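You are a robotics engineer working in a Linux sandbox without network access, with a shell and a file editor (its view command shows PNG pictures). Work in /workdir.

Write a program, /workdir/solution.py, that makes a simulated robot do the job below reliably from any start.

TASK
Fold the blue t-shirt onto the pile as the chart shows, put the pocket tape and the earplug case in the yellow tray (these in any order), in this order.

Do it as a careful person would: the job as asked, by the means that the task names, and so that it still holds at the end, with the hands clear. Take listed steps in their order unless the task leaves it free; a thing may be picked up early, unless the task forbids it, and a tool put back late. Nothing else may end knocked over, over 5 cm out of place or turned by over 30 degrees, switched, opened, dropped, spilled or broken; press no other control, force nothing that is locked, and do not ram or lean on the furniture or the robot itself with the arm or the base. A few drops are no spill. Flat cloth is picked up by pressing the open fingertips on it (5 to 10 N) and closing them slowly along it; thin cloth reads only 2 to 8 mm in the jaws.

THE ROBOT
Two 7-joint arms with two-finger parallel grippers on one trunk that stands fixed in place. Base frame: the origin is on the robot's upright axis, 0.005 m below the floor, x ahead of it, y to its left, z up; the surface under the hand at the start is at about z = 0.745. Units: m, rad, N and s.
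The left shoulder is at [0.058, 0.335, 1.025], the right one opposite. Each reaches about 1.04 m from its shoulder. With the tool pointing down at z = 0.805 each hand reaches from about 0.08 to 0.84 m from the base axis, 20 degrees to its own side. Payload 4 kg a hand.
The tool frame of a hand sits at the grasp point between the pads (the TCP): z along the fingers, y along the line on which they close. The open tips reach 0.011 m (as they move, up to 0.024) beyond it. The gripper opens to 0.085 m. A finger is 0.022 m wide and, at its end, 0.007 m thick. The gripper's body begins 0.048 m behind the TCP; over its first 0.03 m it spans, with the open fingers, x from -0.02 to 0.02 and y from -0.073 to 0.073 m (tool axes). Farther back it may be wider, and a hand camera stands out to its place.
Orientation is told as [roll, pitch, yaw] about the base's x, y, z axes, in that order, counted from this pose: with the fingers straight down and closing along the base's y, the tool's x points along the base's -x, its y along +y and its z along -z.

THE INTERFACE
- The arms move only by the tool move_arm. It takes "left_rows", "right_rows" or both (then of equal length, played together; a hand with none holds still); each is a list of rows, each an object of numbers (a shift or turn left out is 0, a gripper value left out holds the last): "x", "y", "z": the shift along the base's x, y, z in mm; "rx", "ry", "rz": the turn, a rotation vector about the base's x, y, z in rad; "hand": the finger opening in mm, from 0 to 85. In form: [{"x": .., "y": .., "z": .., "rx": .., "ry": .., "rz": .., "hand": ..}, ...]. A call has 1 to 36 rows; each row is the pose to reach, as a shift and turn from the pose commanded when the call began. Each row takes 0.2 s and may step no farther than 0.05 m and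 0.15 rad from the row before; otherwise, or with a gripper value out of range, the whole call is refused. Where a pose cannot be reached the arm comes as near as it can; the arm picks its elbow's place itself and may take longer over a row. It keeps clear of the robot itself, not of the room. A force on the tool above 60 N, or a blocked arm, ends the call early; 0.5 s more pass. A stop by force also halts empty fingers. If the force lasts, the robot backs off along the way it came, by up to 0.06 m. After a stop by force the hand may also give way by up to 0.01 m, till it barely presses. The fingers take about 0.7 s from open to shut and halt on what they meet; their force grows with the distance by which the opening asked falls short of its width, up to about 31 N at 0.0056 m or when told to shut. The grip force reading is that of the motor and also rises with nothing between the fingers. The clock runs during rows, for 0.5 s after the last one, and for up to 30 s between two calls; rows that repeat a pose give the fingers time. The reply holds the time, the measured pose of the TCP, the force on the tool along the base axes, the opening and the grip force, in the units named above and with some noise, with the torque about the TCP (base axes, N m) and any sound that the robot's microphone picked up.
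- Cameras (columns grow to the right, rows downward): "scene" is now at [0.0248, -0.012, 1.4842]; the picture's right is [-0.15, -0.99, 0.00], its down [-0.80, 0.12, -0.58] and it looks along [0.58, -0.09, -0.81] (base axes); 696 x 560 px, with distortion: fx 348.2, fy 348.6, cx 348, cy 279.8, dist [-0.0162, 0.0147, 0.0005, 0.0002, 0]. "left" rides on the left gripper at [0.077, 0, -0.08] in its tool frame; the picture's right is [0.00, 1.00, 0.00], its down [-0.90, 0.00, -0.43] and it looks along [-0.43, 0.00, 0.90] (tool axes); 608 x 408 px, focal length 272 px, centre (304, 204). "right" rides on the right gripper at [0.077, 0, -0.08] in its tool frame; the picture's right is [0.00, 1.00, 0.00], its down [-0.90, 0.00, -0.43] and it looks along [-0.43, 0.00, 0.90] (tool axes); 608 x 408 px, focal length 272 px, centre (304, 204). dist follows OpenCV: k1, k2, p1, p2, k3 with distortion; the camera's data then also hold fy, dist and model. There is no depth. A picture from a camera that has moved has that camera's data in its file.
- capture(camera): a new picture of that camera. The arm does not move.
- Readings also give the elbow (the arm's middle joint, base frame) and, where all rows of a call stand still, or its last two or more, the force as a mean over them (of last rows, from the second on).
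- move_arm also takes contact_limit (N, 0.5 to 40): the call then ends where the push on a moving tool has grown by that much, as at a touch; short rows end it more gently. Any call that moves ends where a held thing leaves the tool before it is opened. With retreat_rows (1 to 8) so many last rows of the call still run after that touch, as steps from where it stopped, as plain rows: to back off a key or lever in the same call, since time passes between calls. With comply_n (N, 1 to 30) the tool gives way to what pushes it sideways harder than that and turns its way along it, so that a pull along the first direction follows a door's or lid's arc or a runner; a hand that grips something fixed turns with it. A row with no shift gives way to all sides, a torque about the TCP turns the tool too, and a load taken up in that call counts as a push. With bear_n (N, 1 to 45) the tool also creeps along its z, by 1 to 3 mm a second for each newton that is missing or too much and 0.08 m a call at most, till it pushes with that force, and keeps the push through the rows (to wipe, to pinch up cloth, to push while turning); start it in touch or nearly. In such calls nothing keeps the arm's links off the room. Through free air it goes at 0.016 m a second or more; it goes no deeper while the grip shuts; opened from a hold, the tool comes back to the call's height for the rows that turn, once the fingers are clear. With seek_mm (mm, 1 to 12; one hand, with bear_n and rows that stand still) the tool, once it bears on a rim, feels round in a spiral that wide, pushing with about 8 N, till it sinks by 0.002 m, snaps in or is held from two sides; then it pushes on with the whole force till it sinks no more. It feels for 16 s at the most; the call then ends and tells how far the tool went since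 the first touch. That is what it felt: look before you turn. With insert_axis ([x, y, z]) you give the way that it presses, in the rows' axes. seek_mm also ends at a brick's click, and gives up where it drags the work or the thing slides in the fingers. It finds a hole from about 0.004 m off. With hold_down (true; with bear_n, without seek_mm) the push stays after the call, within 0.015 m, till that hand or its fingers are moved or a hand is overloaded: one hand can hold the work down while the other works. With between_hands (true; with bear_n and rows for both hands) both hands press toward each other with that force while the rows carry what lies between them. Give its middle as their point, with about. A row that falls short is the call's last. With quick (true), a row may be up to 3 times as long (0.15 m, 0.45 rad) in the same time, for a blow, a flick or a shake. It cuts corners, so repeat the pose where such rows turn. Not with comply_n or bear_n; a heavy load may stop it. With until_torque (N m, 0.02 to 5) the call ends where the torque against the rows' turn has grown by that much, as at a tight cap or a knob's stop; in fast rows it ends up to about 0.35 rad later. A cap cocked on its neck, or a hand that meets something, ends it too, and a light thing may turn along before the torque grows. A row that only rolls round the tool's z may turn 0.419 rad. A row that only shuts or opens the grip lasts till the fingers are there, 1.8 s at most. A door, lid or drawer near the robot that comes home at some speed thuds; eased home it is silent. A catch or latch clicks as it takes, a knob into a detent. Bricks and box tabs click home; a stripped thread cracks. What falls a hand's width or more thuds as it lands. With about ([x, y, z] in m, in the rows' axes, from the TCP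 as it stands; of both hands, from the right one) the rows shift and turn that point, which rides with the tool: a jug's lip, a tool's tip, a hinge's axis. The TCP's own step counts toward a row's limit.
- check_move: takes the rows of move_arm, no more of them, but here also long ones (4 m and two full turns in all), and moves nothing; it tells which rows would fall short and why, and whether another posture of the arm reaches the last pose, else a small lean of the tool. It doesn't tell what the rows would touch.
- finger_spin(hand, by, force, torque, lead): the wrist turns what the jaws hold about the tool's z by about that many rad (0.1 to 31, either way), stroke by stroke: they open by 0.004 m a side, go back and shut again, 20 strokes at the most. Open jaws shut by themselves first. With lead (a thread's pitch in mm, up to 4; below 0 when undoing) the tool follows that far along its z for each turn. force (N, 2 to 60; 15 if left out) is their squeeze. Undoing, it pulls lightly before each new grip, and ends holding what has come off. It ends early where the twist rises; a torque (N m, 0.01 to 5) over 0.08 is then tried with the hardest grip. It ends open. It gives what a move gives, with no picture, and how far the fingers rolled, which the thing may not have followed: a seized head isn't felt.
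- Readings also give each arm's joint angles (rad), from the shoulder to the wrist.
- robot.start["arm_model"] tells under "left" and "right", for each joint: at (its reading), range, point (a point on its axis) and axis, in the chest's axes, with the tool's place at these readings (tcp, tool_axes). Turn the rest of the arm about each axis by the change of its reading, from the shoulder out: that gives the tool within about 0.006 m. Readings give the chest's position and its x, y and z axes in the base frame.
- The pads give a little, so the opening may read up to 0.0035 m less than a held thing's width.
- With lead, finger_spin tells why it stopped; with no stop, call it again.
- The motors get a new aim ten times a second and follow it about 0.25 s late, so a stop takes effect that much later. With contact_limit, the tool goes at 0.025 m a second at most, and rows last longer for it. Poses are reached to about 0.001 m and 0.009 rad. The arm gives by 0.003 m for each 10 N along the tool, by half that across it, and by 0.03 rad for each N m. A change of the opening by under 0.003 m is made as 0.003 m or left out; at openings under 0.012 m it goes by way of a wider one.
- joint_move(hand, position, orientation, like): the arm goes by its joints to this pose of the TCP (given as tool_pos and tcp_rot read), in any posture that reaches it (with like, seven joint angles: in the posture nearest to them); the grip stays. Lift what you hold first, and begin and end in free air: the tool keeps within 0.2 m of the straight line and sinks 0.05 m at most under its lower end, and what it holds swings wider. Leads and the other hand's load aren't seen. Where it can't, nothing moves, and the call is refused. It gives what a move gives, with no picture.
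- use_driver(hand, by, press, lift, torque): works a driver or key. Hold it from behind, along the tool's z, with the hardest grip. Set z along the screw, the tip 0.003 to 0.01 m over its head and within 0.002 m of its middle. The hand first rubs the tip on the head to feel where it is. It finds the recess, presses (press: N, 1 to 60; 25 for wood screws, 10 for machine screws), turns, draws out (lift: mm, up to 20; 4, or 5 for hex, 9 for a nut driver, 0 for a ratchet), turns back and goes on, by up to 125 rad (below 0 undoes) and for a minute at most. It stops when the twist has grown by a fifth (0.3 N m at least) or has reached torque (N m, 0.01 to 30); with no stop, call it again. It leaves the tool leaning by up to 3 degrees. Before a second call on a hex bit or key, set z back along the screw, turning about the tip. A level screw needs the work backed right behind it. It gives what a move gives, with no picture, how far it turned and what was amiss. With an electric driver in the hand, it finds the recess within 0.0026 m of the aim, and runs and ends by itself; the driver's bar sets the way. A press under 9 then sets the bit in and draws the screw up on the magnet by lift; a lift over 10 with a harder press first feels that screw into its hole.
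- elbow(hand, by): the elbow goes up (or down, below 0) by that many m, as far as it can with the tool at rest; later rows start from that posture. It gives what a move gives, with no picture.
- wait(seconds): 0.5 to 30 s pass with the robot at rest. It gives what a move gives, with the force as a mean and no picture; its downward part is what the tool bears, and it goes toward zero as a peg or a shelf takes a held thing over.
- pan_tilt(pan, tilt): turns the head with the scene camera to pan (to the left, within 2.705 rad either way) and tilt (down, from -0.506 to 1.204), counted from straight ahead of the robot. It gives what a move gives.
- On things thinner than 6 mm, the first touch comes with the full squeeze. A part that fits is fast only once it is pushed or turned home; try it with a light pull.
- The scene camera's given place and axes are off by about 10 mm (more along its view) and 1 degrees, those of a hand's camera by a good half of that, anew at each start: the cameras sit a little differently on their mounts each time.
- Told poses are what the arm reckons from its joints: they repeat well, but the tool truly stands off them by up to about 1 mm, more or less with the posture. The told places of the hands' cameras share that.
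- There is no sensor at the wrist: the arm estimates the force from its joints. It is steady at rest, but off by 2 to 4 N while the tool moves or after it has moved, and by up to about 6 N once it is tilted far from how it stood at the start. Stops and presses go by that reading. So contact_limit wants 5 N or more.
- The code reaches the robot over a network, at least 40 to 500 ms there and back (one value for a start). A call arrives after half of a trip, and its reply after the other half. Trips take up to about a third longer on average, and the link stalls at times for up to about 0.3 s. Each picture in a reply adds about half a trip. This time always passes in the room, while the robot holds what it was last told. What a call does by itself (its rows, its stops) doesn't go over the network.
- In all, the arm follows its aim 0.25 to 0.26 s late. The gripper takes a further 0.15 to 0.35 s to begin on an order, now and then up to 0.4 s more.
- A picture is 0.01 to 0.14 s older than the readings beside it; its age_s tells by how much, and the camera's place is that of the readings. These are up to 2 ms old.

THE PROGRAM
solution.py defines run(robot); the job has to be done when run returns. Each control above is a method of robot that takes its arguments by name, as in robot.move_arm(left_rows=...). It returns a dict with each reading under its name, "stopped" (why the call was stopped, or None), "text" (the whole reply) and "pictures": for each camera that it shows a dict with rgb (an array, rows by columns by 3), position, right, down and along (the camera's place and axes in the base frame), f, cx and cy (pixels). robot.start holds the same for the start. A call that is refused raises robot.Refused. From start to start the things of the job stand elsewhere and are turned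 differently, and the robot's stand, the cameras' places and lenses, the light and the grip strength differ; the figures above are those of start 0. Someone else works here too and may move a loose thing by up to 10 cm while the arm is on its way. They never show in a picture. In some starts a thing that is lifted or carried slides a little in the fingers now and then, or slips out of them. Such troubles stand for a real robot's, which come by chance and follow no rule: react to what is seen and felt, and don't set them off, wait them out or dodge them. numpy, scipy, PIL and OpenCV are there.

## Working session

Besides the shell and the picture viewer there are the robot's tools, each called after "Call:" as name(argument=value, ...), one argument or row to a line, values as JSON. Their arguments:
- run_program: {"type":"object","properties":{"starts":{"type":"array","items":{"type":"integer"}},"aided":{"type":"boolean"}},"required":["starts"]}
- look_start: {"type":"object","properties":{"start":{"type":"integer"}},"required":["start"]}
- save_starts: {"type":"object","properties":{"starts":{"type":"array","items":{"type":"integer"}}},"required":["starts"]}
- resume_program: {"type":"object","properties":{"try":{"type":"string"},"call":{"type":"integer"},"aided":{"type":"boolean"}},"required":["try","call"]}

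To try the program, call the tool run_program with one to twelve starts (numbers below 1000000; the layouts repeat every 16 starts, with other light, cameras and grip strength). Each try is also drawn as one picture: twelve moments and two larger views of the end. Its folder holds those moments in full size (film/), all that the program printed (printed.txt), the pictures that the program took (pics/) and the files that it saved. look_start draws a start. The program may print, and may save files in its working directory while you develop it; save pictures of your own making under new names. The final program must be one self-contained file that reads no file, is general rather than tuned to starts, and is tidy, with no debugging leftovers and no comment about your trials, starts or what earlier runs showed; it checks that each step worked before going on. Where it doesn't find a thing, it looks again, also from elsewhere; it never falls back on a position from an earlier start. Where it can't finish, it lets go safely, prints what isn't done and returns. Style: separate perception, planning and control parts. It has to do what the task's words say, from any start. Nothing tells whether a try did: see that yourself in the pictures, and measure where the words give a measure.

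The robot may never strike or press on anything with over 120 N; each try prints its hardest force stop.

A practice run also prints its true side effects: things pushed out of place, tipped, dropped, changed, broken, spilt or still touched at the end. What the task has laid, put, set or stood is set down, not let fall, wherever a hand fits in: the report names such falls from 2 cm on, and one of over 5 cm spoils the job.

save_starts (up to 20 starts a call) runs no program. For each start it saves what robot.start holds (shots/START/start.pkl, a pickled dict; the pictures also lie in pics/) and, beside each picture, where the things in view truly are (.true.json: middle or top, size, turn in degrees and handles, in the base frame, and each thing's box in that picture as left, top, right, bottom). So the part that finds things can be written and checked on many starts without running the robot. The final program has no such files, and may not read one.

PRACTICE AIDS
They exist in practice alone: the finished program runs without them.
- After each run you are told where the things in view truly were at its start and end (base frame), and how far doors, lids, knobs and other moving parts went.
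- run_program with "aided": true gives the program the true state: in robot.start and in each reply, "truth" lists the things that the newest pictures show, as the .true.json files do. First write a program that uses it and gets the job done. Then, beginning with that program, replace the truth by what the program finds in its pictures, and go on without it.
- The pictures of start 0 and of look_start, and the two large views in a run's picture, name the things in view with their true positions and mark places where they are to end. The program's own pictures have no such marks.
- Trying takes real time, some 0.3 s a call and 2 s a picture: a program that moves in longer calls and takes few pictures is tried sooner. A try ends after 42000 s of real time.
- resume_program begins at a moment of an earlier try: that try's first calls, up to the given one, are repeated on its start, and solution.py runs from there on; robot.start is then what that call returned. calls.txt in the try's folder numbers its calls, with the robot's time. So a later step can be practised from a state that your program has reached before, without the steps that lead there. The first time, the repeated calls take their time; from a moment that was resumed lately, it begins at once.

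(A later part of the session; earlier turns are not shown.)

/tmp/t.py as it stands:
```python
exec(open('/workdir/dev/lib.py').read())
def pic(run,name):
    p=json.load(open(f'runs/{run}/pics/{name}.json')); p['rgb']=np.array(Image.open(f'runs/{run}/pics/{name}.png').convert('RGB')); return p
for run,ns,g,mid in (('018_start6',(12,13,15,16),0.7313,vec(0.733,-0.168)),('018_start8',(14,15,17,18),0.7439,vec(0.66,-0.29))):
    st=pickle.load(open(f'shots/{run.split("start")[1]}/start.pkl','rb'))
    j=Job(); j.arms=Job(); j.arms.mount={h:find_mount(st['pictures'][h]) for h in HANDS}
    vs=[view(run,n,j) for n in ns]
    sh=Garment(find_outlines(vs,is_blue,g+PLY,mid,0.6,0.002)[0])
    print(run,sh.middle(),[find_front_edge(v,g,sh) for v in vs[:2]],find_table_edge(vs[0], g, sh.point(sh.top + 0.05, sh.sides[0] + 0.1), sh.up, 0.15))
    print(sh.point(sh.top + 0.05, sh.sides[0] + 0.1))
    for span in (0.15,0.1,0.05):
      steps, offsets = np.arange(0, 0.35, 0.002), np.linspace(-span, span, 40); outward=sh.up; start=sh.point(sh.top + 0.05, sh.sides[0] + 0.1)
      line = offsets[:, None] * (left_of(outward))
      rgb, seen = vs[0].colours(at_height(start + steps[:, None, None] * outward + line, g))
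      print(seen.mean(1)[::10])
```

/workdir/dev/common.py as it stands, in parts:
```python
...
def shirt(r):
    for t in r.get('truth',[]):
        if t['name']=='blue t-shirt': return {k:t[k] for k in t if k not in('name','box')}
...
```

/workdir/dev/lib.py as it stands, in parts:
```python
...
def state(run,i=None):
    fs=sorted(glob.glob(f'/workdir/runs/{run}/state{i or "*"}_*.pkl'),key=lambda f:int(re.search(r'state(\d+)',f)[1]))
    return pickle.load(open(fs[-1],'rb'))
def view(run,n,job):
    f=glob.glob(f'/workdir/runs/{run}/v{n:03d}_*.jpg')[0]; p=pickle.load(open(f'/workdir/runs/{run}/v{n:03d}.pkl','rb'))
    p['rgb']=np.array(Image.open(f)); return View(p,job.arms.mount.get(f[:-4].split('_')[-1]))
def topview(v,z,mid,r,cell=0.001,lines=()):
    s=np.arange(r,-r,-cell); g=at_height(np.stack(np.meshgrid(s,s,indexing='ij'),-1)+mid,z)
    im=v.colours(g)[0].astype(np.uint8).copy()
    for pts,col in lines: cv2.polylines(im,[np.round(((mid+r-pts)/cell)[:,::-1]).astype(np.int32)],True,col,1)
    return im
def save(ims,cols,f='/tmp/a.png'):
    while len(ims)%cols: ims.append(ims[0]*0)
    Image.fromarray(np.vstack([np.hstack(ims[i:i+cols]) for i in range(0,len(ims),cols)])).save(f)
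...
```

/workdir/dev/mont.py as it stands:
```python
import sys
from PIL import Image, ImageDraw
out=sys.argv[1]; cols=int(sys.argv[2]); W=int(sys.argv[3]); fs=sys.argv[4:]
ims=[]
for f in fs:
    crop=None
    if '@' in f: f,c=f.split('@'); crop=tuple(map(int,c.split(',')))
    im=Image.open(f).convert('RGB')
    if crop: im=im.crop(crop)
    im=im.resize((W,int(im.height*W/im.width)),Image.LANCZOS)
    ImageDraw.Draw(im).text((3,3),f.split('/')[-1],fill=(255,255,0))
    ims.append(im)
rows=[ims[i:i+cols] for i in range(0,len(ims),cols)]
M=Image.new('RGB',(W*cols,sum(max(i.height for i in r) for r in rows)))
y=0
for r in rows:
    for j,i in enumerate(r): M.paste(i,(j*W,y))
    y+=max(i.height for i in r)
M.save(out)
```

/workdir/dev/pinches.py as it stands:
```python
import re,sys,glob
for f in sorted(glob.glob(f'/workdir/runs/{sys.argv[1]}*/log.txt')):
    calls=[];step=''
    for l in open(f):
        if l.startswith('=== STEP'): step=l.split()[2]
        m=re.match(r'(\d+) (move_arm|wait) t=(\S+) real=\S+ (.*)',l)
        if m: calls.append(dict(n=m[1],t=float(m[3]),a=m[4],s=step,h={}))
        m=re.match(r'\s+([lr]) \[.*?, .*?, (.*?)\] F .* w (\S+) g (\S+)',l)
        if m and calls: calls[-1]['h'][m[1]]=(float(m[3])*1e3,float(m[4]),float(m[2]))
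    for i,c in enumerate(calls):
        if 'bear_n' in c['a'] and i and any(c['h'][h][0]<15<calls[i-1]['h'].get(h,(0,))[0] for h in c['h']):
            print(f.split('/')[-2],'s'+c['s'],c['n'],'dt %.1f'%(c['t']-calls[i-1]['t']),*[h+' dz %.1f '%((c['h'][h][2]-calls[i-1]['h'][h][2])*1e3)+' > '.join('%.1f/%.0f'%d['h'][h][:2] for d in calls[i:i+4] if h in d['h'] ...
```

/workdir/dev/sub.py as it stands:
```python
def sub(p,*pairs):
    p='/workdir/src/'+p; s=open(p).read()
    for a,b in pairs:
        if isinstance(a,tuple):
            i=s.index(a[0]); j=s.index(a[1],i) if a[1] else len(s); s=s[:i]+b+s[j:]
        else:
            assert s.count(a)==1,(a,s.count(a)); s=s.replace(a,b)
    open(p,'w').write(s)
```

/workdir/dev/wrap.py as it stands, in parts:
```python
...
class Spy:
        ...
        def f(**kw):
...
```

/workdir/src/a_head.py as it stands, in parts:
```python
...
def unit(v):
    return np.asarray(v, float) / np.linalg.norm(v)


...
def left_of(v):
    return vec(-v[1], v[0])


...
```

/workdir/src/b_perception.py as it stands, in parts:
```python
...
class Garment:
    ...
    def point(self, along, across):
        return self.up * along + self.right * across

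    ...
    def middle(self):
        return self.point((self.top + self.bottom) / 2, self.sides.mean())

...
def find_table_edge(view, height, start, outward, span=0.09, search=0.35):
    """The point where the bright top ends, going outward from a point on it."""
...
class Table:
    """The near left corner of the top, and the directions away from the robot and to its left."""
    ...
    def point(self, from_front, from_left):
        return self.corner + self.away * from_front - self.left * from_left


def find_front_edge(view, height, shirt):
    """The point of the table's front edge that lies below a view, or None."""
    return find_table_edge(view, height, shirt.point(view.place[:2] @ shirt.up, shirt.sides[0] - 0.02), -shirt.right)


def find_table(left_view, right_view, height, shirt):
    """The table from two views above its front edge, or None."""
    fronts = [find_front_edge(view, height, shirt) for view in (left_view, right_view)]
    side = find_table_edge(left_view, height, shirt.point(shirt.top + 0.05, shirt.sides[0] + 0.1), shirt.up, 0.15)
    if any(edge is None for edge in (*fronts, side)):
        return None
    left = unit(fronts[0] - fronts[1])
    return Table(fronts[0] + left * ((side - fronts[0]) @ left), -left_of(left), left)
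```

```bash
cd /workdir && cat > /tmp/e.py <<'E'
exec(open('/workdir/dev/sub.py').read())
sub('b_perception.py',(('def find_table(left_view',None),'''def find_table(left_view, right_view, height, shirt):
    """The table from two views above its front edge, or None."""
    front, other = (find_front_edge(view, height, shirt) for view in (left_view, right_view))
    if front is None or other is None:
        return None
    left = unit(front - other)
    away = -left_of(left)
    side = find_table_edge(left_view, height, front + away * 0.11 + left * (shirt.top + 0.05 - front @ shirt.up), left)
    return None if side is None else Table(front + left * ((side - front) @ left), away, left)

'''))
E
python3 /tmp/e.py; cat >> /tmp/t.py <<'E'
    print(find_table(*vs[:2],g,sh), sh.top)
E
python3 /tmp/t.py | grep Table; sed -n '/STEP 5/,$p' runs/018_start12/log.txt | cut -c1-230 | sed -n '/STEP 6/,$p' | grep -v "true" | head -90
```

```text
Table(corner=array([0.305, 0.477]), away=array([1.  , 0.03]), left=array([-0.03,  1.  ])) 0.1571730806691403
Table(corner=array([0.326, 0.397]), away=array([ 0.995, -0.104]), left=array([0.104, 0.995])) 0.11651328758691618
=== STEP 6 turn_onto_pile
155 move_arm t=308.8 real=1851 {'left_rows': 15, 'right_rows': 15}
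      l [0.6693, 0.2277, 0.8747] F [-1.0, -1.4, -1.8] w 0.0853 g 0.1 q [-0.3  1.1 -1.1  1.1  0.8  1.4 -0.6]
      r [0.4457, 0.2258, 0.8734] F [-0.1, 0.9, -0.9] w 0.0853 g 0.1 q [ 0.9  1.2 -0.8  0.4  0.8  1.7 -1.2]
156 move_arm t=310.0 real=1852 {'left_rows': 2, 'right_rows': 2}
      l [0.669, 0.2268, 0.8295] F [1.4, -0.9, -1.7] w 0.0853 g 0.0 q [-0.3  1.1 -1.   1.1  0.8  1.3 -0.6]
      r [0.4456, 0.2255, 0.8296] F [-0.7, 1.8, 0.0] w 0.0853 g 0.1 q [ 0.9  1.3 -0.8  0.4  0.8  1.7 -1.2]
157 capture left
158 capture right
159 move_arm t=312.6 real=1882 {'left_rows': 4, 'right_rows': 4}
      l [0.6765, 0.2315, 0.7695] F [-1.5, -0.5, 2.1] w 0.0636 g 0.4 q [-0.3  1.2 -1.   1.1  0.9  1.2 -0.6]
      r [0.4407, 0.2261, 0.7699] F [-0.8, 1.3, 1.2] w 0.0636 g 0.2 q [ 0.9  1.4 -0.8  0.5  0.9  1.6 -1.2]
160 move_arm t=314.0 real=1913 {'left_rows': 3, 'right_rows': 3, 'bear_n': 7}
      l [0.6766, 0.2315, 0.7679] F [-0.9, 0.5, 5.0] w 0.0636 g 0.9 q [-0.3  1.2 -1.   1.1  0.9  1.2 -0.6]
      r [0.4407, 0.2262, 0.7682] F [-1.0, 0.9, 4.8] w 0.0639 g 1.1 q [ 0.9  1.4 -0.8  0.5  0.9  1.6 -1.2]
161 move_arm t=317.9 real=2024 {'left_rows': 10, 'right_rows': 10, 'bear_n': 7}
      l [0.6779, 0.2079, 0.7776] F [-2.3, 0.0, 6.9] w 0.0071 g 16.3 q [-0.3  1.2 -1.   1.1  0.9  1.2 -0.6]
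      r [0.4435, 0.2028, 0.7765] F [-0.5, 1.7, 8.1] w 0.0095 g 21.1 q [ 0.8  1.3 -0.8  0.7  0.9  1.5 -1.2]
162 move_arm t=320.3 real=2109 {'left_rows': 2}
      l [0.6776, 0.2073, 0.7781] F [-2.9, -0.5, 8.5] w 0.0068 g 16.1 q [-0.3  1.2 -1.   1.1  0.9  1.2 -0.6]
163 move_arm t=322.8 real=2188 {'left_rows': 2}
      l [0.6775, 0.2077, 0.7779] F [-1.8, -2.4, 8.1] w 0.0068 g 16.6 q [-0.3  1.2 -1.   1.1  0.8  1.2 -0.6]
164 move_arm t=325.3 real=2263 {'left_rows': 2}
      l [0.6774, 0.2076, 0.778] F [-2.2, -1.8, 8.3] w 0.0068 g 15.8 q [-0.3  1.2 -1.   1.1  0.8  1.2 -0.6]
165 move_arm t=326.3 real=2296 {'left_rows': 2, 'right_rows': 2}
      l [0.6768, 0.2084, 0.7867] F [0.3, -1.3, -0.2] w 0.0065 g 15.6 q [-0.2  1.2 -1.   1.1  0.8  1.2 -0.6]
      r [0.4411, 0.2031, 0.7856] F [0.0, 1.1, 0.7] w 0.0085 g 18.6 q [ 0.8  1.3 -0.8  0.6  0.8  1.5 -1.2]
166 move_arm t=327.4 real=2324 {'left_rows': 2, 'right_rows': 2}
      l [0.6771, 0.2089, 0.7875] F [0.4, -1.0, 0.3] w 0.0065 g 16.2 q [-0.3  1.2 -1.   1.1  0.8  1.2 -0.6]
      r [0.4412, 0.2028, 0.7863] F [0.2, 1.3, 0.3] w 0.0085 g 18.1 q [ 0.8  1.3 -0.8  0.7  0.8  1.5 -1.2]
167 move_arm t=328.4 real=2352 {'left_rows': 2, 'right_rows': 2}
      l [0.6772, 0.2089, 0.7867] F [0.8, -1.3, 0.2] w 0.0065 g 15.9 q [-0.2  1.2 -1.   1.1  0.8  1.2 -0.6]
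      r [0.4411, 0.2029, 0.7862] F [0.2, 1.3, 0.4] w 0.0085 g 18.1 q [ 0.8  1.3 -0.8  0.7  0.8  1.5 -1.2]
168 move_arm t=329.4 real=2379 {'left_rows': 2, 'right_rows': 2}
      l [0.6772, 0.209, 0.7869] F [1.4, -1.6, 0.1] w 0.0065 g 16.3 q [-0.3  1.2 -1.   1.1  0.8  1.2 -0.6]
      r [0.4412, 0.203, 0.7855] F [-0.1, 1.1, 1.4] w 0.0085 g 18.3 q [ 0.8  1.3 -0.8  0.7  0.8  1.5 -1.2]
169 move_arm t=331.2 real=2426 {'left_rows': 5, 'right_rows': 5}
      l [0.6789, 0.146, 0.8934] F [0.1, -0.4, 0.0] w 0.0065 g 15.9 q [-0.   1.1 -1.   0.8  0.8  1.5 -0.7]
      r [0.4443, 0.1414, 0.8919] F [-0.3, 1.2, -0.6] w 0.0085 g 17.6 q [ 0.5  1.  -0.9  1.1  0.8  1.4 -1.3]
170 move_arm t=339.9 real=2750 {'left_rows': 36, 'right_rows': 36}
      l [0.5446, -0.1889, 0.9632] F [0.9, -0.4, -1.2] w 0.0054 g 13.5 q [ 0.7  1.1 -0.7  0.4  0.6  1.6 -2.6]
      r [0.5594, -0.4261, 0.9638] F [-1.2, 0.9, -3.1] w 0.0082 g 17.1 q [-0.8  1.  -1.5  1.4  1.   1.6  1.1]
171 move_arm t=341.9 real=2849 {'left_rows': 7, 'right_rows': 7}
      l [0.6401, -0.1836, 0.83] F [-2.0, -1.7, -0.5] w 0.0054 g 14.1 q [ 0.6  1.3 -0.6  0.4  0.6  1.3 -2.5]
      r [0.6582, -0.4201, 0.8299] F [-1.2, 0.4, 1.8] w 0.0082 g 17.2 q [-0.6  1.2 -1.3  1.1  1.2  1.5  1.2]
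172 move_arm t=344.6 real=2914 {'left_rows': 9, 'right_rows': 9}
      l [0.7045, -0.177, 0.8758] F [0.3, -0.3, -2.2] w 0.0275 g 0.1 q [ 0.6  1.2 -0.6  0.4  0.7  1.2 -2.5]
      r [0.7256, -0.4161, 0.8722] F [0.4, 0.5, 0.2] w 0.0279 g 0.1 q [-0.4  1.3 -1.3  0.7  1.1  1.6  1.4]
173 move_arm t=349.8 real=2941 {'left_rows': 22}
      l [0.3902, 0.5301, 1.0678] F [-0.5, -0.2, -1.6] w 0.0853 g 0.0 q [-1.4  0.6 -1.5  1.6  0.6  1.6 -0.1]
174 move_arm t=353.6 real=2944 {'right_rows': 15}
      r [0.4609, -0.32, 1.1415] F [0.0, 2.5, 0.6] w 0.0853 g 0.1 q [-1.5  0.3 -1.9  1.7  0.5  1.2 -0.5]
175 capture right
Traceback (most recent call last):
  File "solution.py", line 1389, in run
    try: step(); after(job,spy,i)
         ~~~~^^
  File "solution.py", line 1282, in turn_onto_pile
    return self.check_stack(pile)
           ~~~~~~~~~~~~~~~~^^^^^^
  File "solution.py", line 1291, in check_stack
    raise Unfinished("the shirt does not lie square on the pile")
sol.Unfinished: the shirt does not lie square on the pile

176 capture left
177 capture right
178 capture scene
  seen shirt: middle [0.552 0.092] dir 91.0 L 0.355 W 0.287 neckoff 0.020
  seen pile: middle [ 0.545 -0.33 ] dir 6.2 L 0.404 W 0.279 neckoff -0.006
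  ground 0.745200059999959 0.783400095999872 Table(corner=array([0.389, 0.368]), away=array([ 0.999, -0.051]), left=array([0.051, 0.999]))
```

```bash
cd /workdir && ls runs/018_start12/film; python3 dev/mont.py /tmp/a.png 3 520 runs/018_start12/v157_* runs/018_start12/v158_* runs/018_start12/v175_* runs/018_start12/v178_* $(ls runs/018_start12/film/* | tail -4); grep -A8 "seen shirt" runs/018_start12/log.txt | cut -c1-420 | tail -19
```

```text
00_0s.png
01_16s.png
02_45s.png
03_62s.png
04_91s.png
05_115s.png
06_147s.png
07_174s.png
08_222s.png
09_263s.png
10_329s.png
11_355s.png
  seen shirt: middle [0.552 0.092] dir 91.0 L 0.355 W 0.287 neckoff 0.020
  seen pile: middle [ 0.55 -0.32] dir 3.4 L 0.350 W 0.269 neckoff -0.003
  ground 0.745200059999959 0.783400095999872 Table(corner=array([0.389, 0.368]), away=array([ 0.999, -0.051]), left=array([0.051, 0.999]))
  true blue t-shirt {'centre': [0.559, 0.073, 0.757], 'corners': [[0.691, 0.233, 0.75], [0.434, 0.245, 0.767], [0.417, -0.079, 0.764], [0.685, -0.086, 0.767]], 'top_z': 0.789, 'own_corners': [[0.612, 0.241, 0.75], [0.46, 0.227, 0.751], [0.626, 0.124, 0.751], [0.574, 0.137, 0.764]], 'lies_open': 0.28, 'neck': [0.566, 0.247, 0.747]}
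  true pocket tape {'centre': [0.733, 0.245, 0.758], 'size': [0.055, 0.05, 0.026], 'yaw': -93.0, 'tilt': 0, 'foot_top_z': [0.745, 0.771]}
  true earplug case {'centre': [0.735, 0.307, 0.755], 'size': [0.046, 0.034, 0.02], 'yaw': -93.0, 'tilt': 0, 'foot_top_z': [0.745, 0.765]}
  true folded t-shirtTrue {'centre': [0.552, -0.319, 0.774], 'size': [0.286, 0.372, 0.02], 'yaw': -86.0, 'tilt': 0, 'foot_top_z': [0.765, 0.784]}
  true folded t-shirtFalse {'centre': [0.568, -0.32, 0.754], 'size': [0.286, 0.372, 0.02], 'yaw': -89.0, 'tilt': 0, 'foot_top_z': [0.742, 0.767]}
  true yellow tray {'centre': [0.88, 0.257, 0.76], 'size': [0.13, 0.16, 0.03], 'yaw': -93.0, 'tilt': 0, 'foot_top_z': [0.745, 0.775]}
--
  seen shirt: middle [0.552 0.092] dir 91.0 L 0.355 W 0.287 neckoff 0.020
  seen pile: middle [ 0.545 -0.33 ] dir 6.2 L 0.404 W 0.279 neckoff -0.006
  ground 0.745200059999959 0.783400095999872 Table(corner=array([0.389, 0.368]), away=array([ 0.999, -0.051]), left=array([0.051, 0.999]))
  true blue t-shirt {'centre': [0.488, -0.354, 0.786], 'corners': [[0.686, -0.178, 0.799], [0.352, -0.263, 0.77], [0.4, -0.489, 0.789], [0.723, -0.43, 0.789]], 'top_z': 0.837, 'own_corners': [[0.676, -0.248, 0.808], [0.693, -0.404, 0.796], [0.511, -0.329, 0.81], [0.332, -0.4, 0.651]], 'lies_open': 0.29, 'neck': [0.576, -0.436, 0.811]}
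  true pocket tape {'centre': [0.733, 0.245, 0.758], 'size': [0.055, 0.05, 0.026], 'yaw': -93.0, 'tilt': 0, 'foot_top_z': [0.745, 0.771]}
  true earplug case {'centre': [0.735, 0.307, 0.755], 'size': [0.046, 0.034, 0.02], 'yaw': -93.0, 'tilt': 0, 'foot_top_z': [0.745, 0.765]}
  true folded t-shirtTrue {'centre': [0.58, -0.317, 0.774], 'size': [0.286, 0.372, 0.02], 'yaw': -85.0, 'tilt': 0, 'foot_top_z': [0.765, 0.784]}
  true folded t-shirtFalse {'centre': [0.585, -0.319, 0.754], 'size': [0.286, 0.372, 0.02], 'yaw': -89.0, 'tilt': 0, 'foot_top_z': [0.742, 0.767]}
  true yellow tray {'centre': [0.88, 0.257, 0.76], 'size': [0.13, 0.16, 0.03], 'yaw': -93.0, 'tilt': 0, 'foot_top_z': [0.745, 0.775]}
```

View /tmp/a.png

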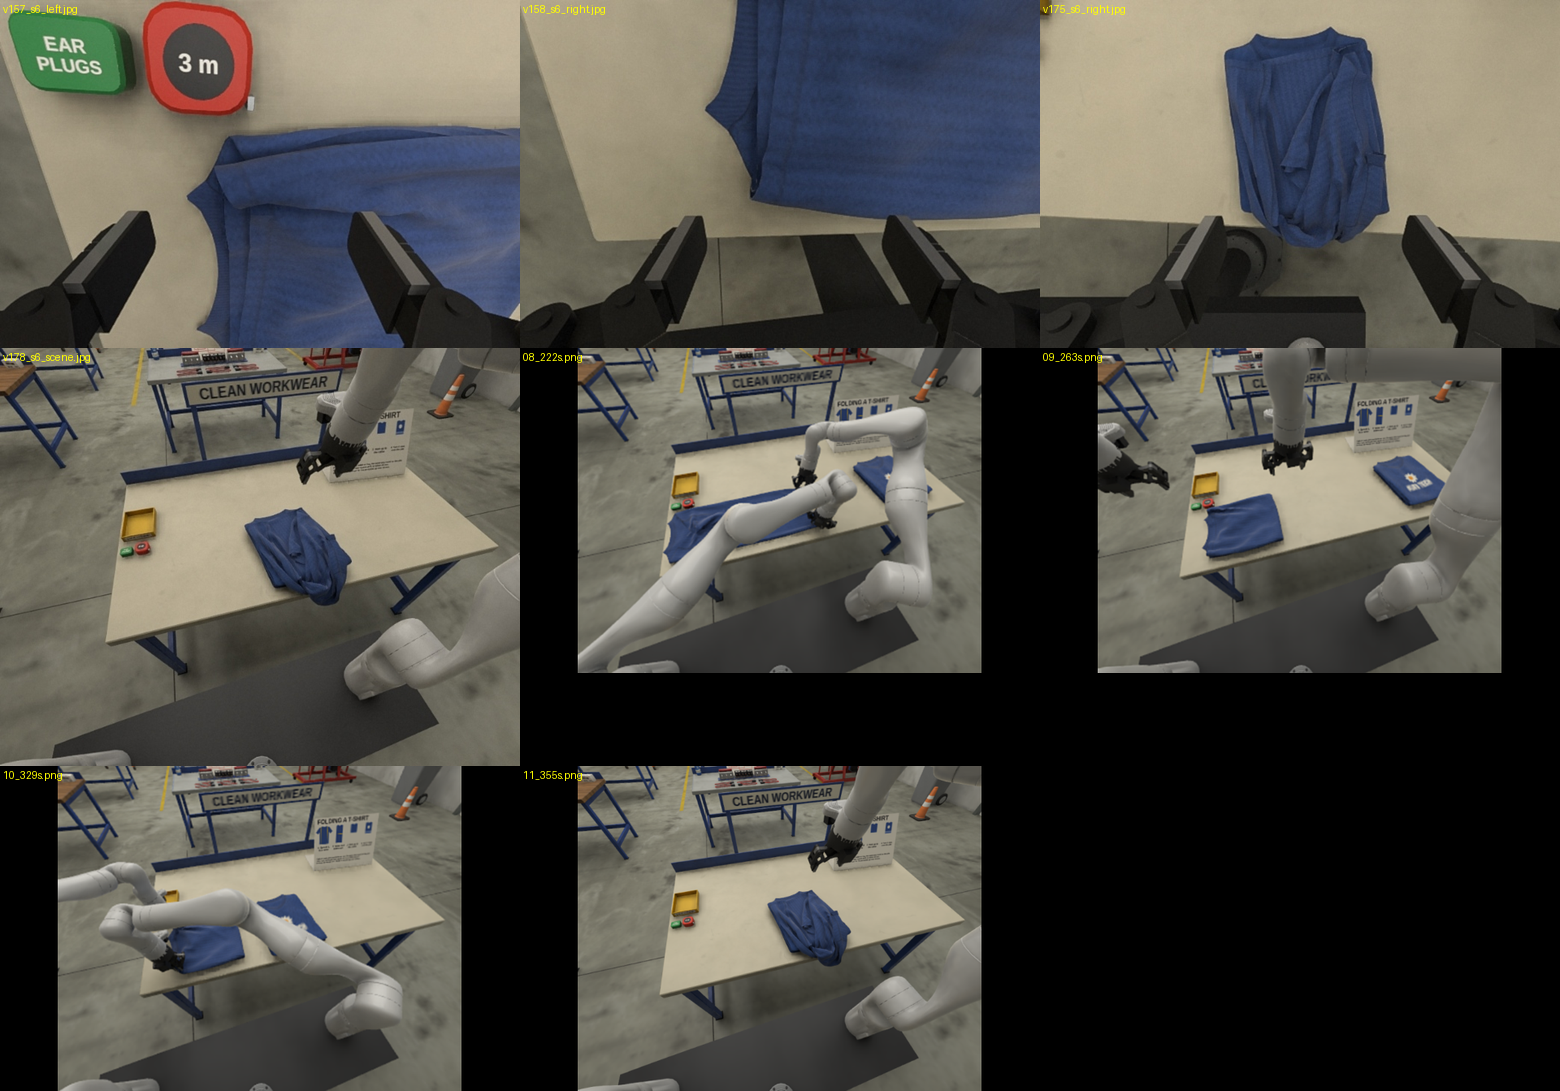

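```bash
cd /workdir && python3 dev/pinches.py 018; cat > /tmp/t.py <<'E'
exec(open('/workdir/dev/lib.py').read())
ims=[]
for i in (2,3):
  for run in ('018_start2','018_start3','018_start7','018_start12'):
    j=state(run); s=state(run,i+1).scene; f=sorted(glob.glob(f'runs/{run}/v*_s{i}_left.jpg'))[-1]
    v=view(run,int(f.split('/v')[-1][:3]),j); v.rgb=np.clip((v.rgb-20)*2.0,0,255)
    ims.append(topview(v,s.ground+0.01,s.shirt.point(s.shirt.top-0.17,s.shirt.sides[0]+0.135),0.19,0.001))
save(ims,4)
E
python3 /tmp/t.py; nproc; cat dev/h_g2.py
```

```text
018_start12 s2 69 dt 1.6 l dz 0.5 2.4/8 > 2.0/23 > 2.0/23 > 2.0/23 | r dz 0.7 3.1/8 > 2.7/22 > 2.7/23 > 2.7/23 |
018_start12 s3 91 dt 1.8 l dz 1.0 2.4/8 > 2.0/23 > 2.0/23 > 2.0/23 | r dz -0.1 3.1/5 > 2.4/23 > 2.4/22 > 2.4/23 |
018_start12 s4 116 dt 1.8 l dz 1.4 4.8/7 > 3.7/23 | r dz 1.8 7.5/20 > 7.1/20 > 7.1/20 > 7.1/20 |
018_start12 s6 161 dt 3.9 l dz 9.7 7.1/16 > 6.8/16 > 6.8/17 > 6.8/16 | r dz 8.3 9.5/21 |
018_start2 s2 73 dt 2.1 l dz 0.6 2.1/38 > 2.1/38 > 2.1/38 > 2.1/38 | r dz 0.8 3.9/42 > 3.9/42 > 3.9/42 > 3.9/42 |
018_start2 s3 95 dt 2.3 l dz 1.3 0.0/34 > 0.0/34 > 0.0/34 | r dz -0.1 2.7/8 > 2.1/42 > 2.1/42 |
018_start2 s3 104 dt 2.5 l dz 2.0 2.4/42 > 2.4/42 > 2.4/41 > 2.4/41 |
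018_start2 s4 131 dt 1.8 l dz 1.1 4.8/10 > 3.6/42 | r dz 1.4 4.8/8 > 4.5/8 > 4.5/8 > 4.5/8 |
018_start2 s6 180 dt 7.5 l dz 9.3 6.9/10 > 4.8/34 > 4.5/34 > 4.5/34 | r dz 10.4 8.4/42 > 8.4/42 |
018_start2 s6 189 dt 3.2 l dz 10.4 7.5/26 > 7.2/25 > 7.2/24 > 6.9/24 |
018_start3 s2 70 dt 2.0 l dz 0.4 2.4/24 > 2.4/24 > 2.4/24 > 2.4/24 | r dz 1.0 4.0/26 > 4.0/26 > 4.0/25 > 4.0/25 |
018_start3 s3 94 dt 1.7 l dz 0.4 2.0/10 > 2.0/25 > 2.0/26 > 2.0/26 | r dz 0.4 2.4/11 > 2.4/26 > 2.4/26 > 2.4/26 |
018_start3 s4 120 dt 1.8 l dz 1.6 4.4/8 > 3.6/26 > 3.6/26 > 3.2/26 | r dz 1.8 4.4/25 > 3.6/26 > 3.6/26 |
018_start3 s6 158 dt 7.4 l dz 8.5 6.4/8 > 4.4/25 > 4.4/26 > 4.4/26 | r dz 8.4 6.8/23 > 6.4/22 |
018_start3 s6 167 dt 3.5 l dz 10.1 8.4/26 > 8.4/26 > 8.4/27 > 8.0/25 |
018_start7 s2 70 dt 1.9 l dz 0.5 2.8/8 > 2.0/33 > 2.0/33 > 2.0/33 | r dz 1.0 4.0/33 > 4.0/33 > 4.0/33 |
018_start7 s3 93 dt 2.4 l dz -0.5 2.0/33 > 2.0/32 > 2.0/33 | r dz 0.4 2.8/5 > 2.4/33 > 2.4/32 > 2.4/32 |
018_start7 s4 119 dt 2.1 l dz 1.1 3.2/33 > 3.2/33 > 3.2/32 > 3.2/33 | r dz 1.5 6.4/25 > 6.4/24 > 6.4/25 > 6.4/24 |
018_start7 s6 162 dt 7.5 l dz 10.3 6.8/6 > 4.0/24 > 4.0/24 > 4.0/25 | r dz 9.2 7.6/24 > 7.2/23 |
018_start7 s6 171 dt 4.2 l dz 12.4 8.0/32 > 7.6/31 > 7.6/32 > 7.2/29 |
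2
def hook(job,spy):
    def test():
        a=job.arms; R=spy._r
        def go(gaps,dx=0,**o):
            t=a.reading['time']
            a.reading=r=R.move_arm(right_rows=[dict(hand=float(g),y=float(dx*(gaps[0]-max(g,4))/2)) for g in gaps],**o)
            return '%.1f/%.0f(%.1f)'%(r['right_width']*1e3,r['right_grip_force'],r['time']-t)
        a.swing_to('right',job.rest_pose('right'))
        pats={'A':[26.7,21.3,16,10.7,5.3,0,0,0],'B':[26,20,14,0,0,0],'C':[0,0],'D':[26,20,14,14,14,0]}
        for where in ('air','table'):
            for k,p in pats.items():
                out=[]
                for i in range(6):
                    pose=a.reach['right'].resting(Pose(vec(0.40,-0.35,0.8),0.0,0.032,tilt=0.1),0.747 if where=='table' else 0.8)
                    a.follow({'right':[pose.moved(up=0.01),pose]})
                    o={}
                    if where=='table': a.press(['right'],7); o=dict(bear_n=7)
                    s=go(p,0 if k in 'CD' else 1,**o)
                    if a.reading['right_grip_force']<18:
                        s+=' again '+go([0,0])
                        if a.reading['right_grip_force']<18: s+=' 1mm '+go([1,0])
                        if a.reading['right_grip_force']<18: s+=' 4mm '+go([4,0])
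                    out.append(s)
                print(where,k,' | '.join(out))
    job.steps=lambda:[test]
    job.__class__.__getstate__=lambda s:{k:v for k,v in s.__dict__.items() if k!='steps'}
```

View /tmp/a.png

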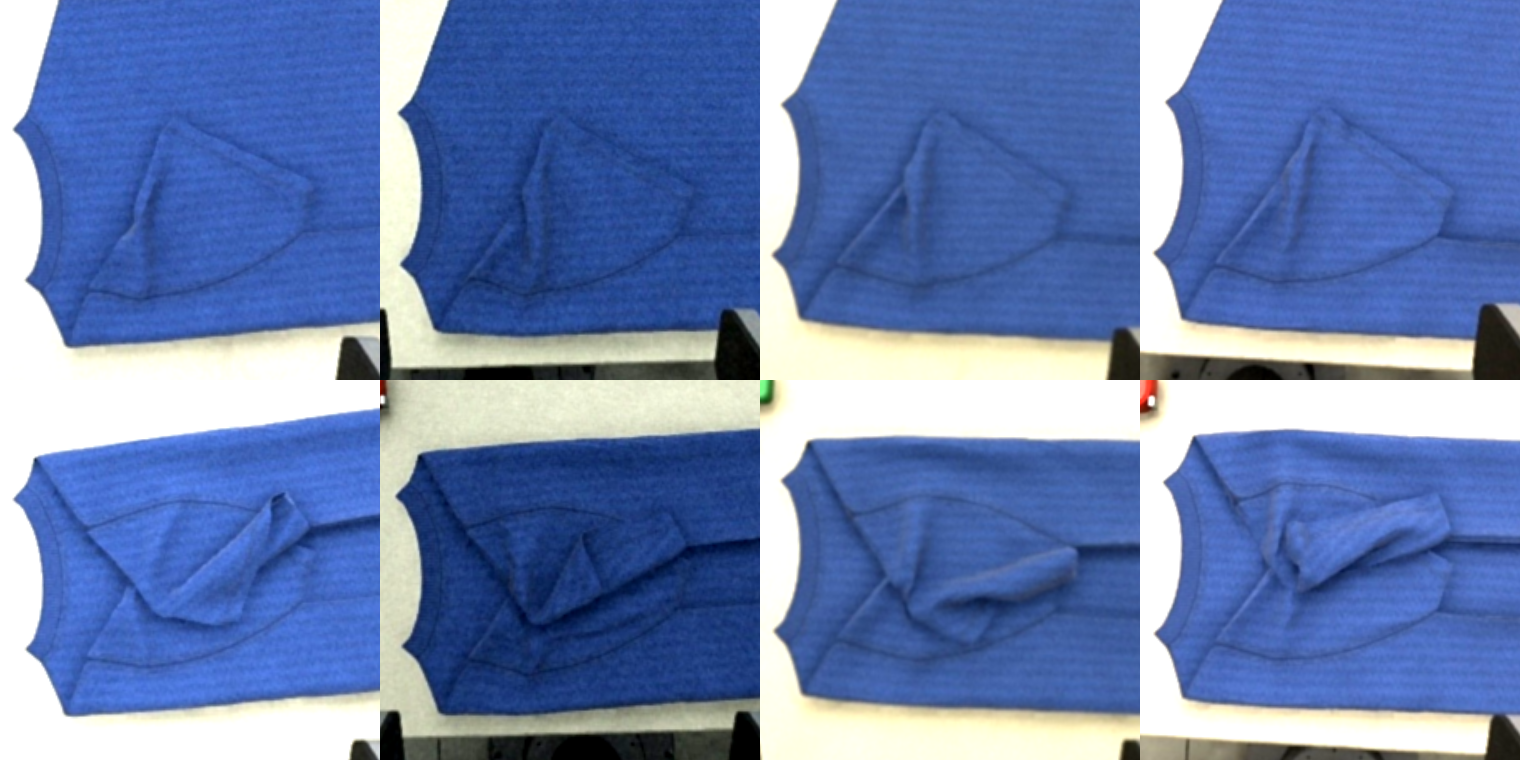

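```bash
cd /workdir && sed -n '/STEP 3/,/STEP 4/p' runs/018_start7/log.txt | grep -v "true [pefy]" | cut -c1-330; cat dev/h_film.py; ls runs/018_start7/state*
```

```text
=== STEP 3 fold_far_side
79 move_arm t=178.7 real=727 {'left_rows': 15}
      l [0.5624, 0.0267, 0.8743] F [0.3, -0.8, 0.3] w 0.0604 g 0.0 q [ 0.1  1.2 -1.4  1.2  1.1  1.5  0.4]
80 move_arm t=180.3 real=734 {'left_rows': 4}
      l [0.5618, 0.0262, 0.7622] F [-0.3, 0.2, 1.6] w 0.0604 g 0.2 q [ 0.   1.3 -1.3  1.3  1.3  1.4  0.4]
81 move_arm t=181.7 real=760 {'left_rows': 3, 'bear_n': 5}
      l [0.5624, 0.0263, 0.7596] F [0.0, -0.2, 3.8] w 0.0604 g 0.5 q [ 0.   1.3 -1.3  1.3  1.3  1.4  0.4]
82 move_arm t=184.8 real=822 {'left_rows': 11, 'bear_n': 5}
      l [0.5721, 0.2117, 0.7592] F [1.0, -2.3, 4.8] w 0.0608 g 1.6 q [-0.4  1.3 -1.2  1.5  1.2  1.3  0.5]
83 move_arm t=189.2 real=842 {'left_rows': 17, 'right_rows': 17}
      l [0.5378, 0.1167, 1.0974] F [2.1, -2.2, -0.2] w 0.0852 g 0.0 q [-0.2  0.6 -1.2  1.3  0.7  1.4 -1. ]
      r [0.4779, -0.2841, 1.0991] F [0.7, 0.8, -0.4] w 0.0852 g 0.0 q [-0.9  0.2 -1.2  1.7  0.3  1.1 -0.4]
84 capture left
85 capture right
86 move_arm t=193.6 real=848 {'left_rows': 13, 'right_rows': 13}
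      l [0.8273, 0.128, 0.8706] F [0.5, -0.9, 0.3] w 0.0852 g 0.0 q [-0.   1.4 -1.3  0.4  1.   1.3  0.6]
      r [0.7466, -0.4222, 0.8741] F [-1.0, 0.5, 1.3] w 0.0852 g 0.0 q [-0.2  1.2 -0.5  0.4  0.6  1.6 -1.5]
87 joint_move t=196.7 real=850 {'hand': 'left'}
      l [0.8265, 0.1284, 0.872] F [1.3, -0.7, 0.2] w 0.0852 g 0.1 q [ 0.   1.3 -0.6  0.4  0.3  1.2  0.7]
88 move_arm t=198.1 real=851 {'left_rows': 3, 'right_rows': 3}
      l [0.828, 0.1288, 0.8273] F [1.4, 1.0, 1.1] w 0.0852 g 0.1 q [ 0.   1.3 -0.6  0.5  0.3  1.2  0.7]
      r [0.7478, -0.4229, 0.8263] F [0.9, 0.3, 0.9] w 0.0852 g 0.1 q [-0.2  1.3 -0.5  0.4  0.5  1.6 -1.5]
89 capture left
90 capture right
91 move_arm t=200.9 real=861 {'left_rows': 5, 'right_rows': 5}
      l [0.8548, 0.1139, 0.7678] F [0.8, -0.2, 0.2] w 0.0364 g 0.1 q [-0.   1.4 -0.7  0.4  0.2  1.   0.8]
      r [0.7501, -0.4256, 0.7659] F [0.8, -0.3, 0.1] w 0.0356 g 0.0 q [-0.2  1.3 -0.4  0.4  0.5  1.5 -1.5]
92 move_arm t=202.3 real=888 {'left_rows': 3, 'right_rows': 3, 'bear_n': 7}
      l [0.8577, 0.1127, 0.7658] F [-1.2, 2.5, 6.0] w 0.0364 g 0.2 q [ 0.   1.4 -0.7  0.4  0.2  1.   0.8]
      r [0.7505, -0.4266, 0.7649] F [0.2, 0.3, 6.1] w 0.036 g 0.1 q [-0.2  1.3 -0.4  0.5  0.5  1.5 -1.5]
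93 move_arm t=204.7 real=942 {'left_rows': 6, 'right_rows': 6, 'bear_n': 7}
      l [0.8459, 0.1005, 0.7653] F [2.3, -1.9, 6.3] w 0.002 g 33.4 q [-0.   1.4 -0.7  0.5  0.2  0.9  0.8]
      r [0.7353, -0.4284, 0.7653] F [2.6, 1.1, 6.2] w 0.0028 g 5.4 q [-0.2  1.3 -0.4  0.6  0.5  1.4 -1.5]
94 move_arm t=207.0 real=993 {'right_rows': 2}
      r [0.7348, -0.4285, 0.7655] F [1.3, 2.1, 6.5] w 0.0024 g 32.8 q [-0.2  1.3 -0.4  0.6  0.5  1.4 -1.5]
95 move_arm t=208.2 real=1016 {'left_rows': 2, 'right_rows': 2}
      l [0.8438, 0.101, 0.7744] F [2.0, -0.8, -0.5] w 0.002 g 31.8 q [-0.   1.4 -0.7  0.5  0.2  1.   0.8]
      r [0.7341, -0.4288, 0.7741] F [1.3, -0.1, -1.1] w 0.0024 g 32.3 q [-0.2  1.3 -0.4  0.6  0.5  1.4 -1.5]
96 move_arm t=209.7 real=1041 {'left_rows': 3, 'right_rows': 3}
      l [0.8211, 0.1026, 0.8273] F [1.9, -0.8, 0.2] w 0.002 g 32.8 q [-0.   1.3 -0.7  0.5  0.2  1.1  0.9]
      r [0.7226, -0.4276, 0.7942] F [0.1, 1.4, -0.1] w 0.0024 g 32.4 q [-0.2  1.2 -0.4  0.7  0.5  1.4 -1.6]
97 move_arm t=214.1 real=1137 {'left_rows': 14, 'right_rows': 14}
      l [0.5098, 0.1131, 0.7816] F [1.2, -1.0, 2.1] w 0.002 g 32.8 q [-0.3  1.2 -1.   1.4  0.4  1.1  1.8]
      r [0.5758, -0.4215, 0.7761] F [1.0, 0.1, -0.4] w 0.0024 g 32.5 q [-0.3  0.9 -0.4  1.5  0.5  0.9 -2.1]
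98 move_arm t=216.5 real=1188 {'left_rows': 8, 'right_rows': 8}
      l [0.4792, 0.1414, 0.8265] F [0.8, -1.5, 1.3] w 0.016 g 0.1 q [-0.4  1.1 -1.   1.5  0.4  1.1  1.8]
      r [0.5361, -0.4134, 0.822] F [0.6, 1.2, -1.5] w 0.0164 g 0.0 q [-0.3  0.7 -0.4  1.7  0.5  0.9 -2.1]
99 move_arm t=221.8 real=1200 {'left_rows': 21, 'right_rows': 21}
      l [0.4892, 0.1113, 1.0994] F [0.2, -1.6, -0.3] w 0.0852 g 0.0 q [ 0.2  0.3 -0.5  1.5  0.3  1.2 -0.7]
      r [0.4322, -0.2866, 1.099] F [-0.1, 0.8, -0.1] w 0.0852 g 0.1 q [-0.8 -0.1 -0.9  1.8 -0.   1.1 -0.1]
100 joint_move t=224.7 real=1202 {'hand': 'left'}
      l [0.4892, 0.1117, 1.0995] F [1.9, 0.0, 0.0] w 0.0852 g 0.1 q [-0.2  0.5 -1.3  1.5  0.7  1.4 -1.1]
101 joint_move t=228.1 real=1205 {'hand': 'right'}
      r [0.432, -0.2875, 1.0998] F [-0.8, 0.7, -0.3] w 0.0852 g 0.1 q [-1.3  0.4 -1.8  1.8  0.5  1.2 -0.7]
102 capture left
103 capture right
  seen shirt: middle [ 0.526 -0.086] dir 88.0 L 0.683 W 0.270 neckoff 0.009
  seen pile: middle [ 0.479 -0.825] dir 5.6 L 0.349 W 0.269 neckoff -0.002
  ground 0.738900983992952 0.777600347998759 Table(corner=array([0.306, 0.407]), away=array([ 0.999, -0.048]), left=array([0.048, 0.999]))
  true blue t-shirt {'centre': [0.524, -0.069, 0.746], 'corners': [[0.659, 0.235, 0.742], [0.407, 0.239, 0.745], [0.385, -0.425, 0.754], [0.638, -0.443, 0.742]], 'top_z': 0.777, 'own_corners': [[0.544, -0.431, 0.756], [0.48, -0.422, 0.759], [0.599, 0.113, 0.75], [0.466, 0.094, 0.751]], 'lies_open': 0.53, 'neck': [0.545, 0.242, 0
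=== STEP 4 fold_hem_up
def hook(job,spy):
    old=Arms.move
    def move(self,paths,step=0.045,**o):
        n=len(next(iter(paths.values())))
        if len(paths)==2 and n>=14 and not o and spy.tag in ('s6','s8'):
            film(job,spy,('left','right'))
            cuts=[0,2,4,9,n] if spy.tag=='s8' else [0,n//2,n]
            for a,b in zip(cuts,cuts[1:]):
                old(self,{h:p[a:b] for h,p in paths.items()},step); film(job,spy)
        else: old(self,paths,step,**o)
    Arms.move=move
runs/018_start7/state10_call251.pkl
runs/018_start7/state1_call29.pkl
runs/018_start7/state2_call63.pkl
runs/018_start7/state3_call78.pkl
runs/018_start7/state4_call103.pkl
runs/018_start7/state5_call126.pkl
runs/018_start7/state6_call151.pkl
runs/018_start7/state7_call188.pkl
runs/018_start7/state8_call199.pkl
runs/018_start7/state9_call250.pkl
```

```bash
cd /workdir && cat > /tmp/t.py <<'E'
exec(open('/workdir/dev/lib.py').read())
ims=[]
for i in (4,5):
  for run in ('018_start2','018_start3','018_start7','018_start12'):
    j=state(run); s=state(run,i+1).scene; fs=sorted(glob.glob(f'runs/{run}/v*_s{i}_left.jpg'))
    if not fs: ims.append(ims[0]*0); continue
    f=fs[-1]
    v=view(run,int(f.split('/v')[-1][:3]),j); v.rgb=np.clip((v.rgb-20)*2.0,0,255)
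    ims.append(topview(v,s.ground+0.01,s.shirt.middle(),0.209,0.0011)); print(run,i,s.shirt.middle(),s.shirt.length,s.shirt.width)
save(ims,4)
E
python3 /tmp/t.py; sed -n '/STEP 5/,/STEP 6/p' runs/018_start12/log.txt | grep -v "true [pefy]" | cut -c1-200 | head -20
```

```text
018_start2 4 [0.476 0.215] 0.3443981874929818 0.2802837168429441
018_start3 4 [0.48  0.195] 0.3497155797921502 0.283282164685432
018_start7 4 [0.544 0.22 ] 0.338070941156709 0.2766496858444729
018_start12 4 [0.557 0.186] 0.34343673292219873 0.29488021517825297
018_start2 5 [0.492 0.089] 0.3513677786978832 0.2775830156852899
018_start3 5 [0.485 0.082] 0.355363525764965 0.28185177301887204
018_start7 5 [0.541 0.09 ] 0.35098991964437504 0.2725871175912687
018_start12 5 [0.552 0.092] 0.355030702793832 0.2872495992680842
=== STEP 5 draw_pile_near
130 move_arm t=252.8 real=1619 {'right_rows': 14}
      r [0.5596, 0.0546, 0.8744] F [-0.1, 0.9, 1.0] w 0.0853 g 0.0 q [ 0.3  1.1 -1.1  1.   1.   1.5  0.4]
131 move_arm t=254.3 real=1626 {'right_rows': 4}
      r [0.5597, 0.0537, 0.7785] F [0.2, 0.9, 0.7] w 0.0853 g 0.0 q [ 0.3  1.3 -1.1  1.1  1.   1.3  0.3]
132 move_arm t=255.5 real=1652 {'right_rows': 3, 'bear_n': 5}
      r [0.5595, 0.0535, 0.7711] F [0.1, 0.7, 0.6] w 0.0853 g 0.0 q [ 0.3  1.3 -1.1  1.1  1.   1.3  0.3]
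133 move_arm t=257.4 real=1693 {'right_rows': 6, 'bear_n': 5}
      r [0.5543, -0.0532, 0.7645] F [0.8, 2.9, 3.5] w 0.0853 g 0.4 q [ 0.   1.2 -1.   1.4  1.   1.2  0.3]
134 move_arm t=261.2 real=1728 {'left_rows': 16, 'right_rows': 16}
      l [0.4975, 0.2775, 1.1062] F [1.3, -2.0, -0.3] w 0.0853 g 0.1 q [-0.6  0.2 -0.9  1.6  0.2  1.2 -0.3]
      r [0.4649, -0.123, 1.1041] F [0.3, 1.3, -1.2] w 0.0853 g 0.1 q [-0.2  0.3 -1.1  1.5  0.5  1.3 -0.9]
135 joint_move t=263.3 real=1730 {'hand': 'left'}
      l [0.4988, 0.2782, 1.1063] F [2.0, -0.8, -1.2] w 0.0853 g 0.1 q [-0.9  0.4 -1.5  1.6  0.6  1.3 -0.6]
136 capture left
137 capture right
138 move_arm t=267.2 real=1735 {'right_rows': 14}
      r [0.5556, -0.0351, 0.8732] F [0.2, -0.7, 0.6] w 0.0853 g 0.0 q [ 0.1  1.1 -1.1  1.2  0.9  1.4  0.4]
139 move_arm t=268.7 real=1741 {'right_rows': 4}
      r [0.5563, -0.0361, 0.7791] F [-1.1, 0.9, -1.1] w 0.0853 g 0.0 q [ 0.1  1.2 -1.1  1.3  1.   1.2  0.3]
```

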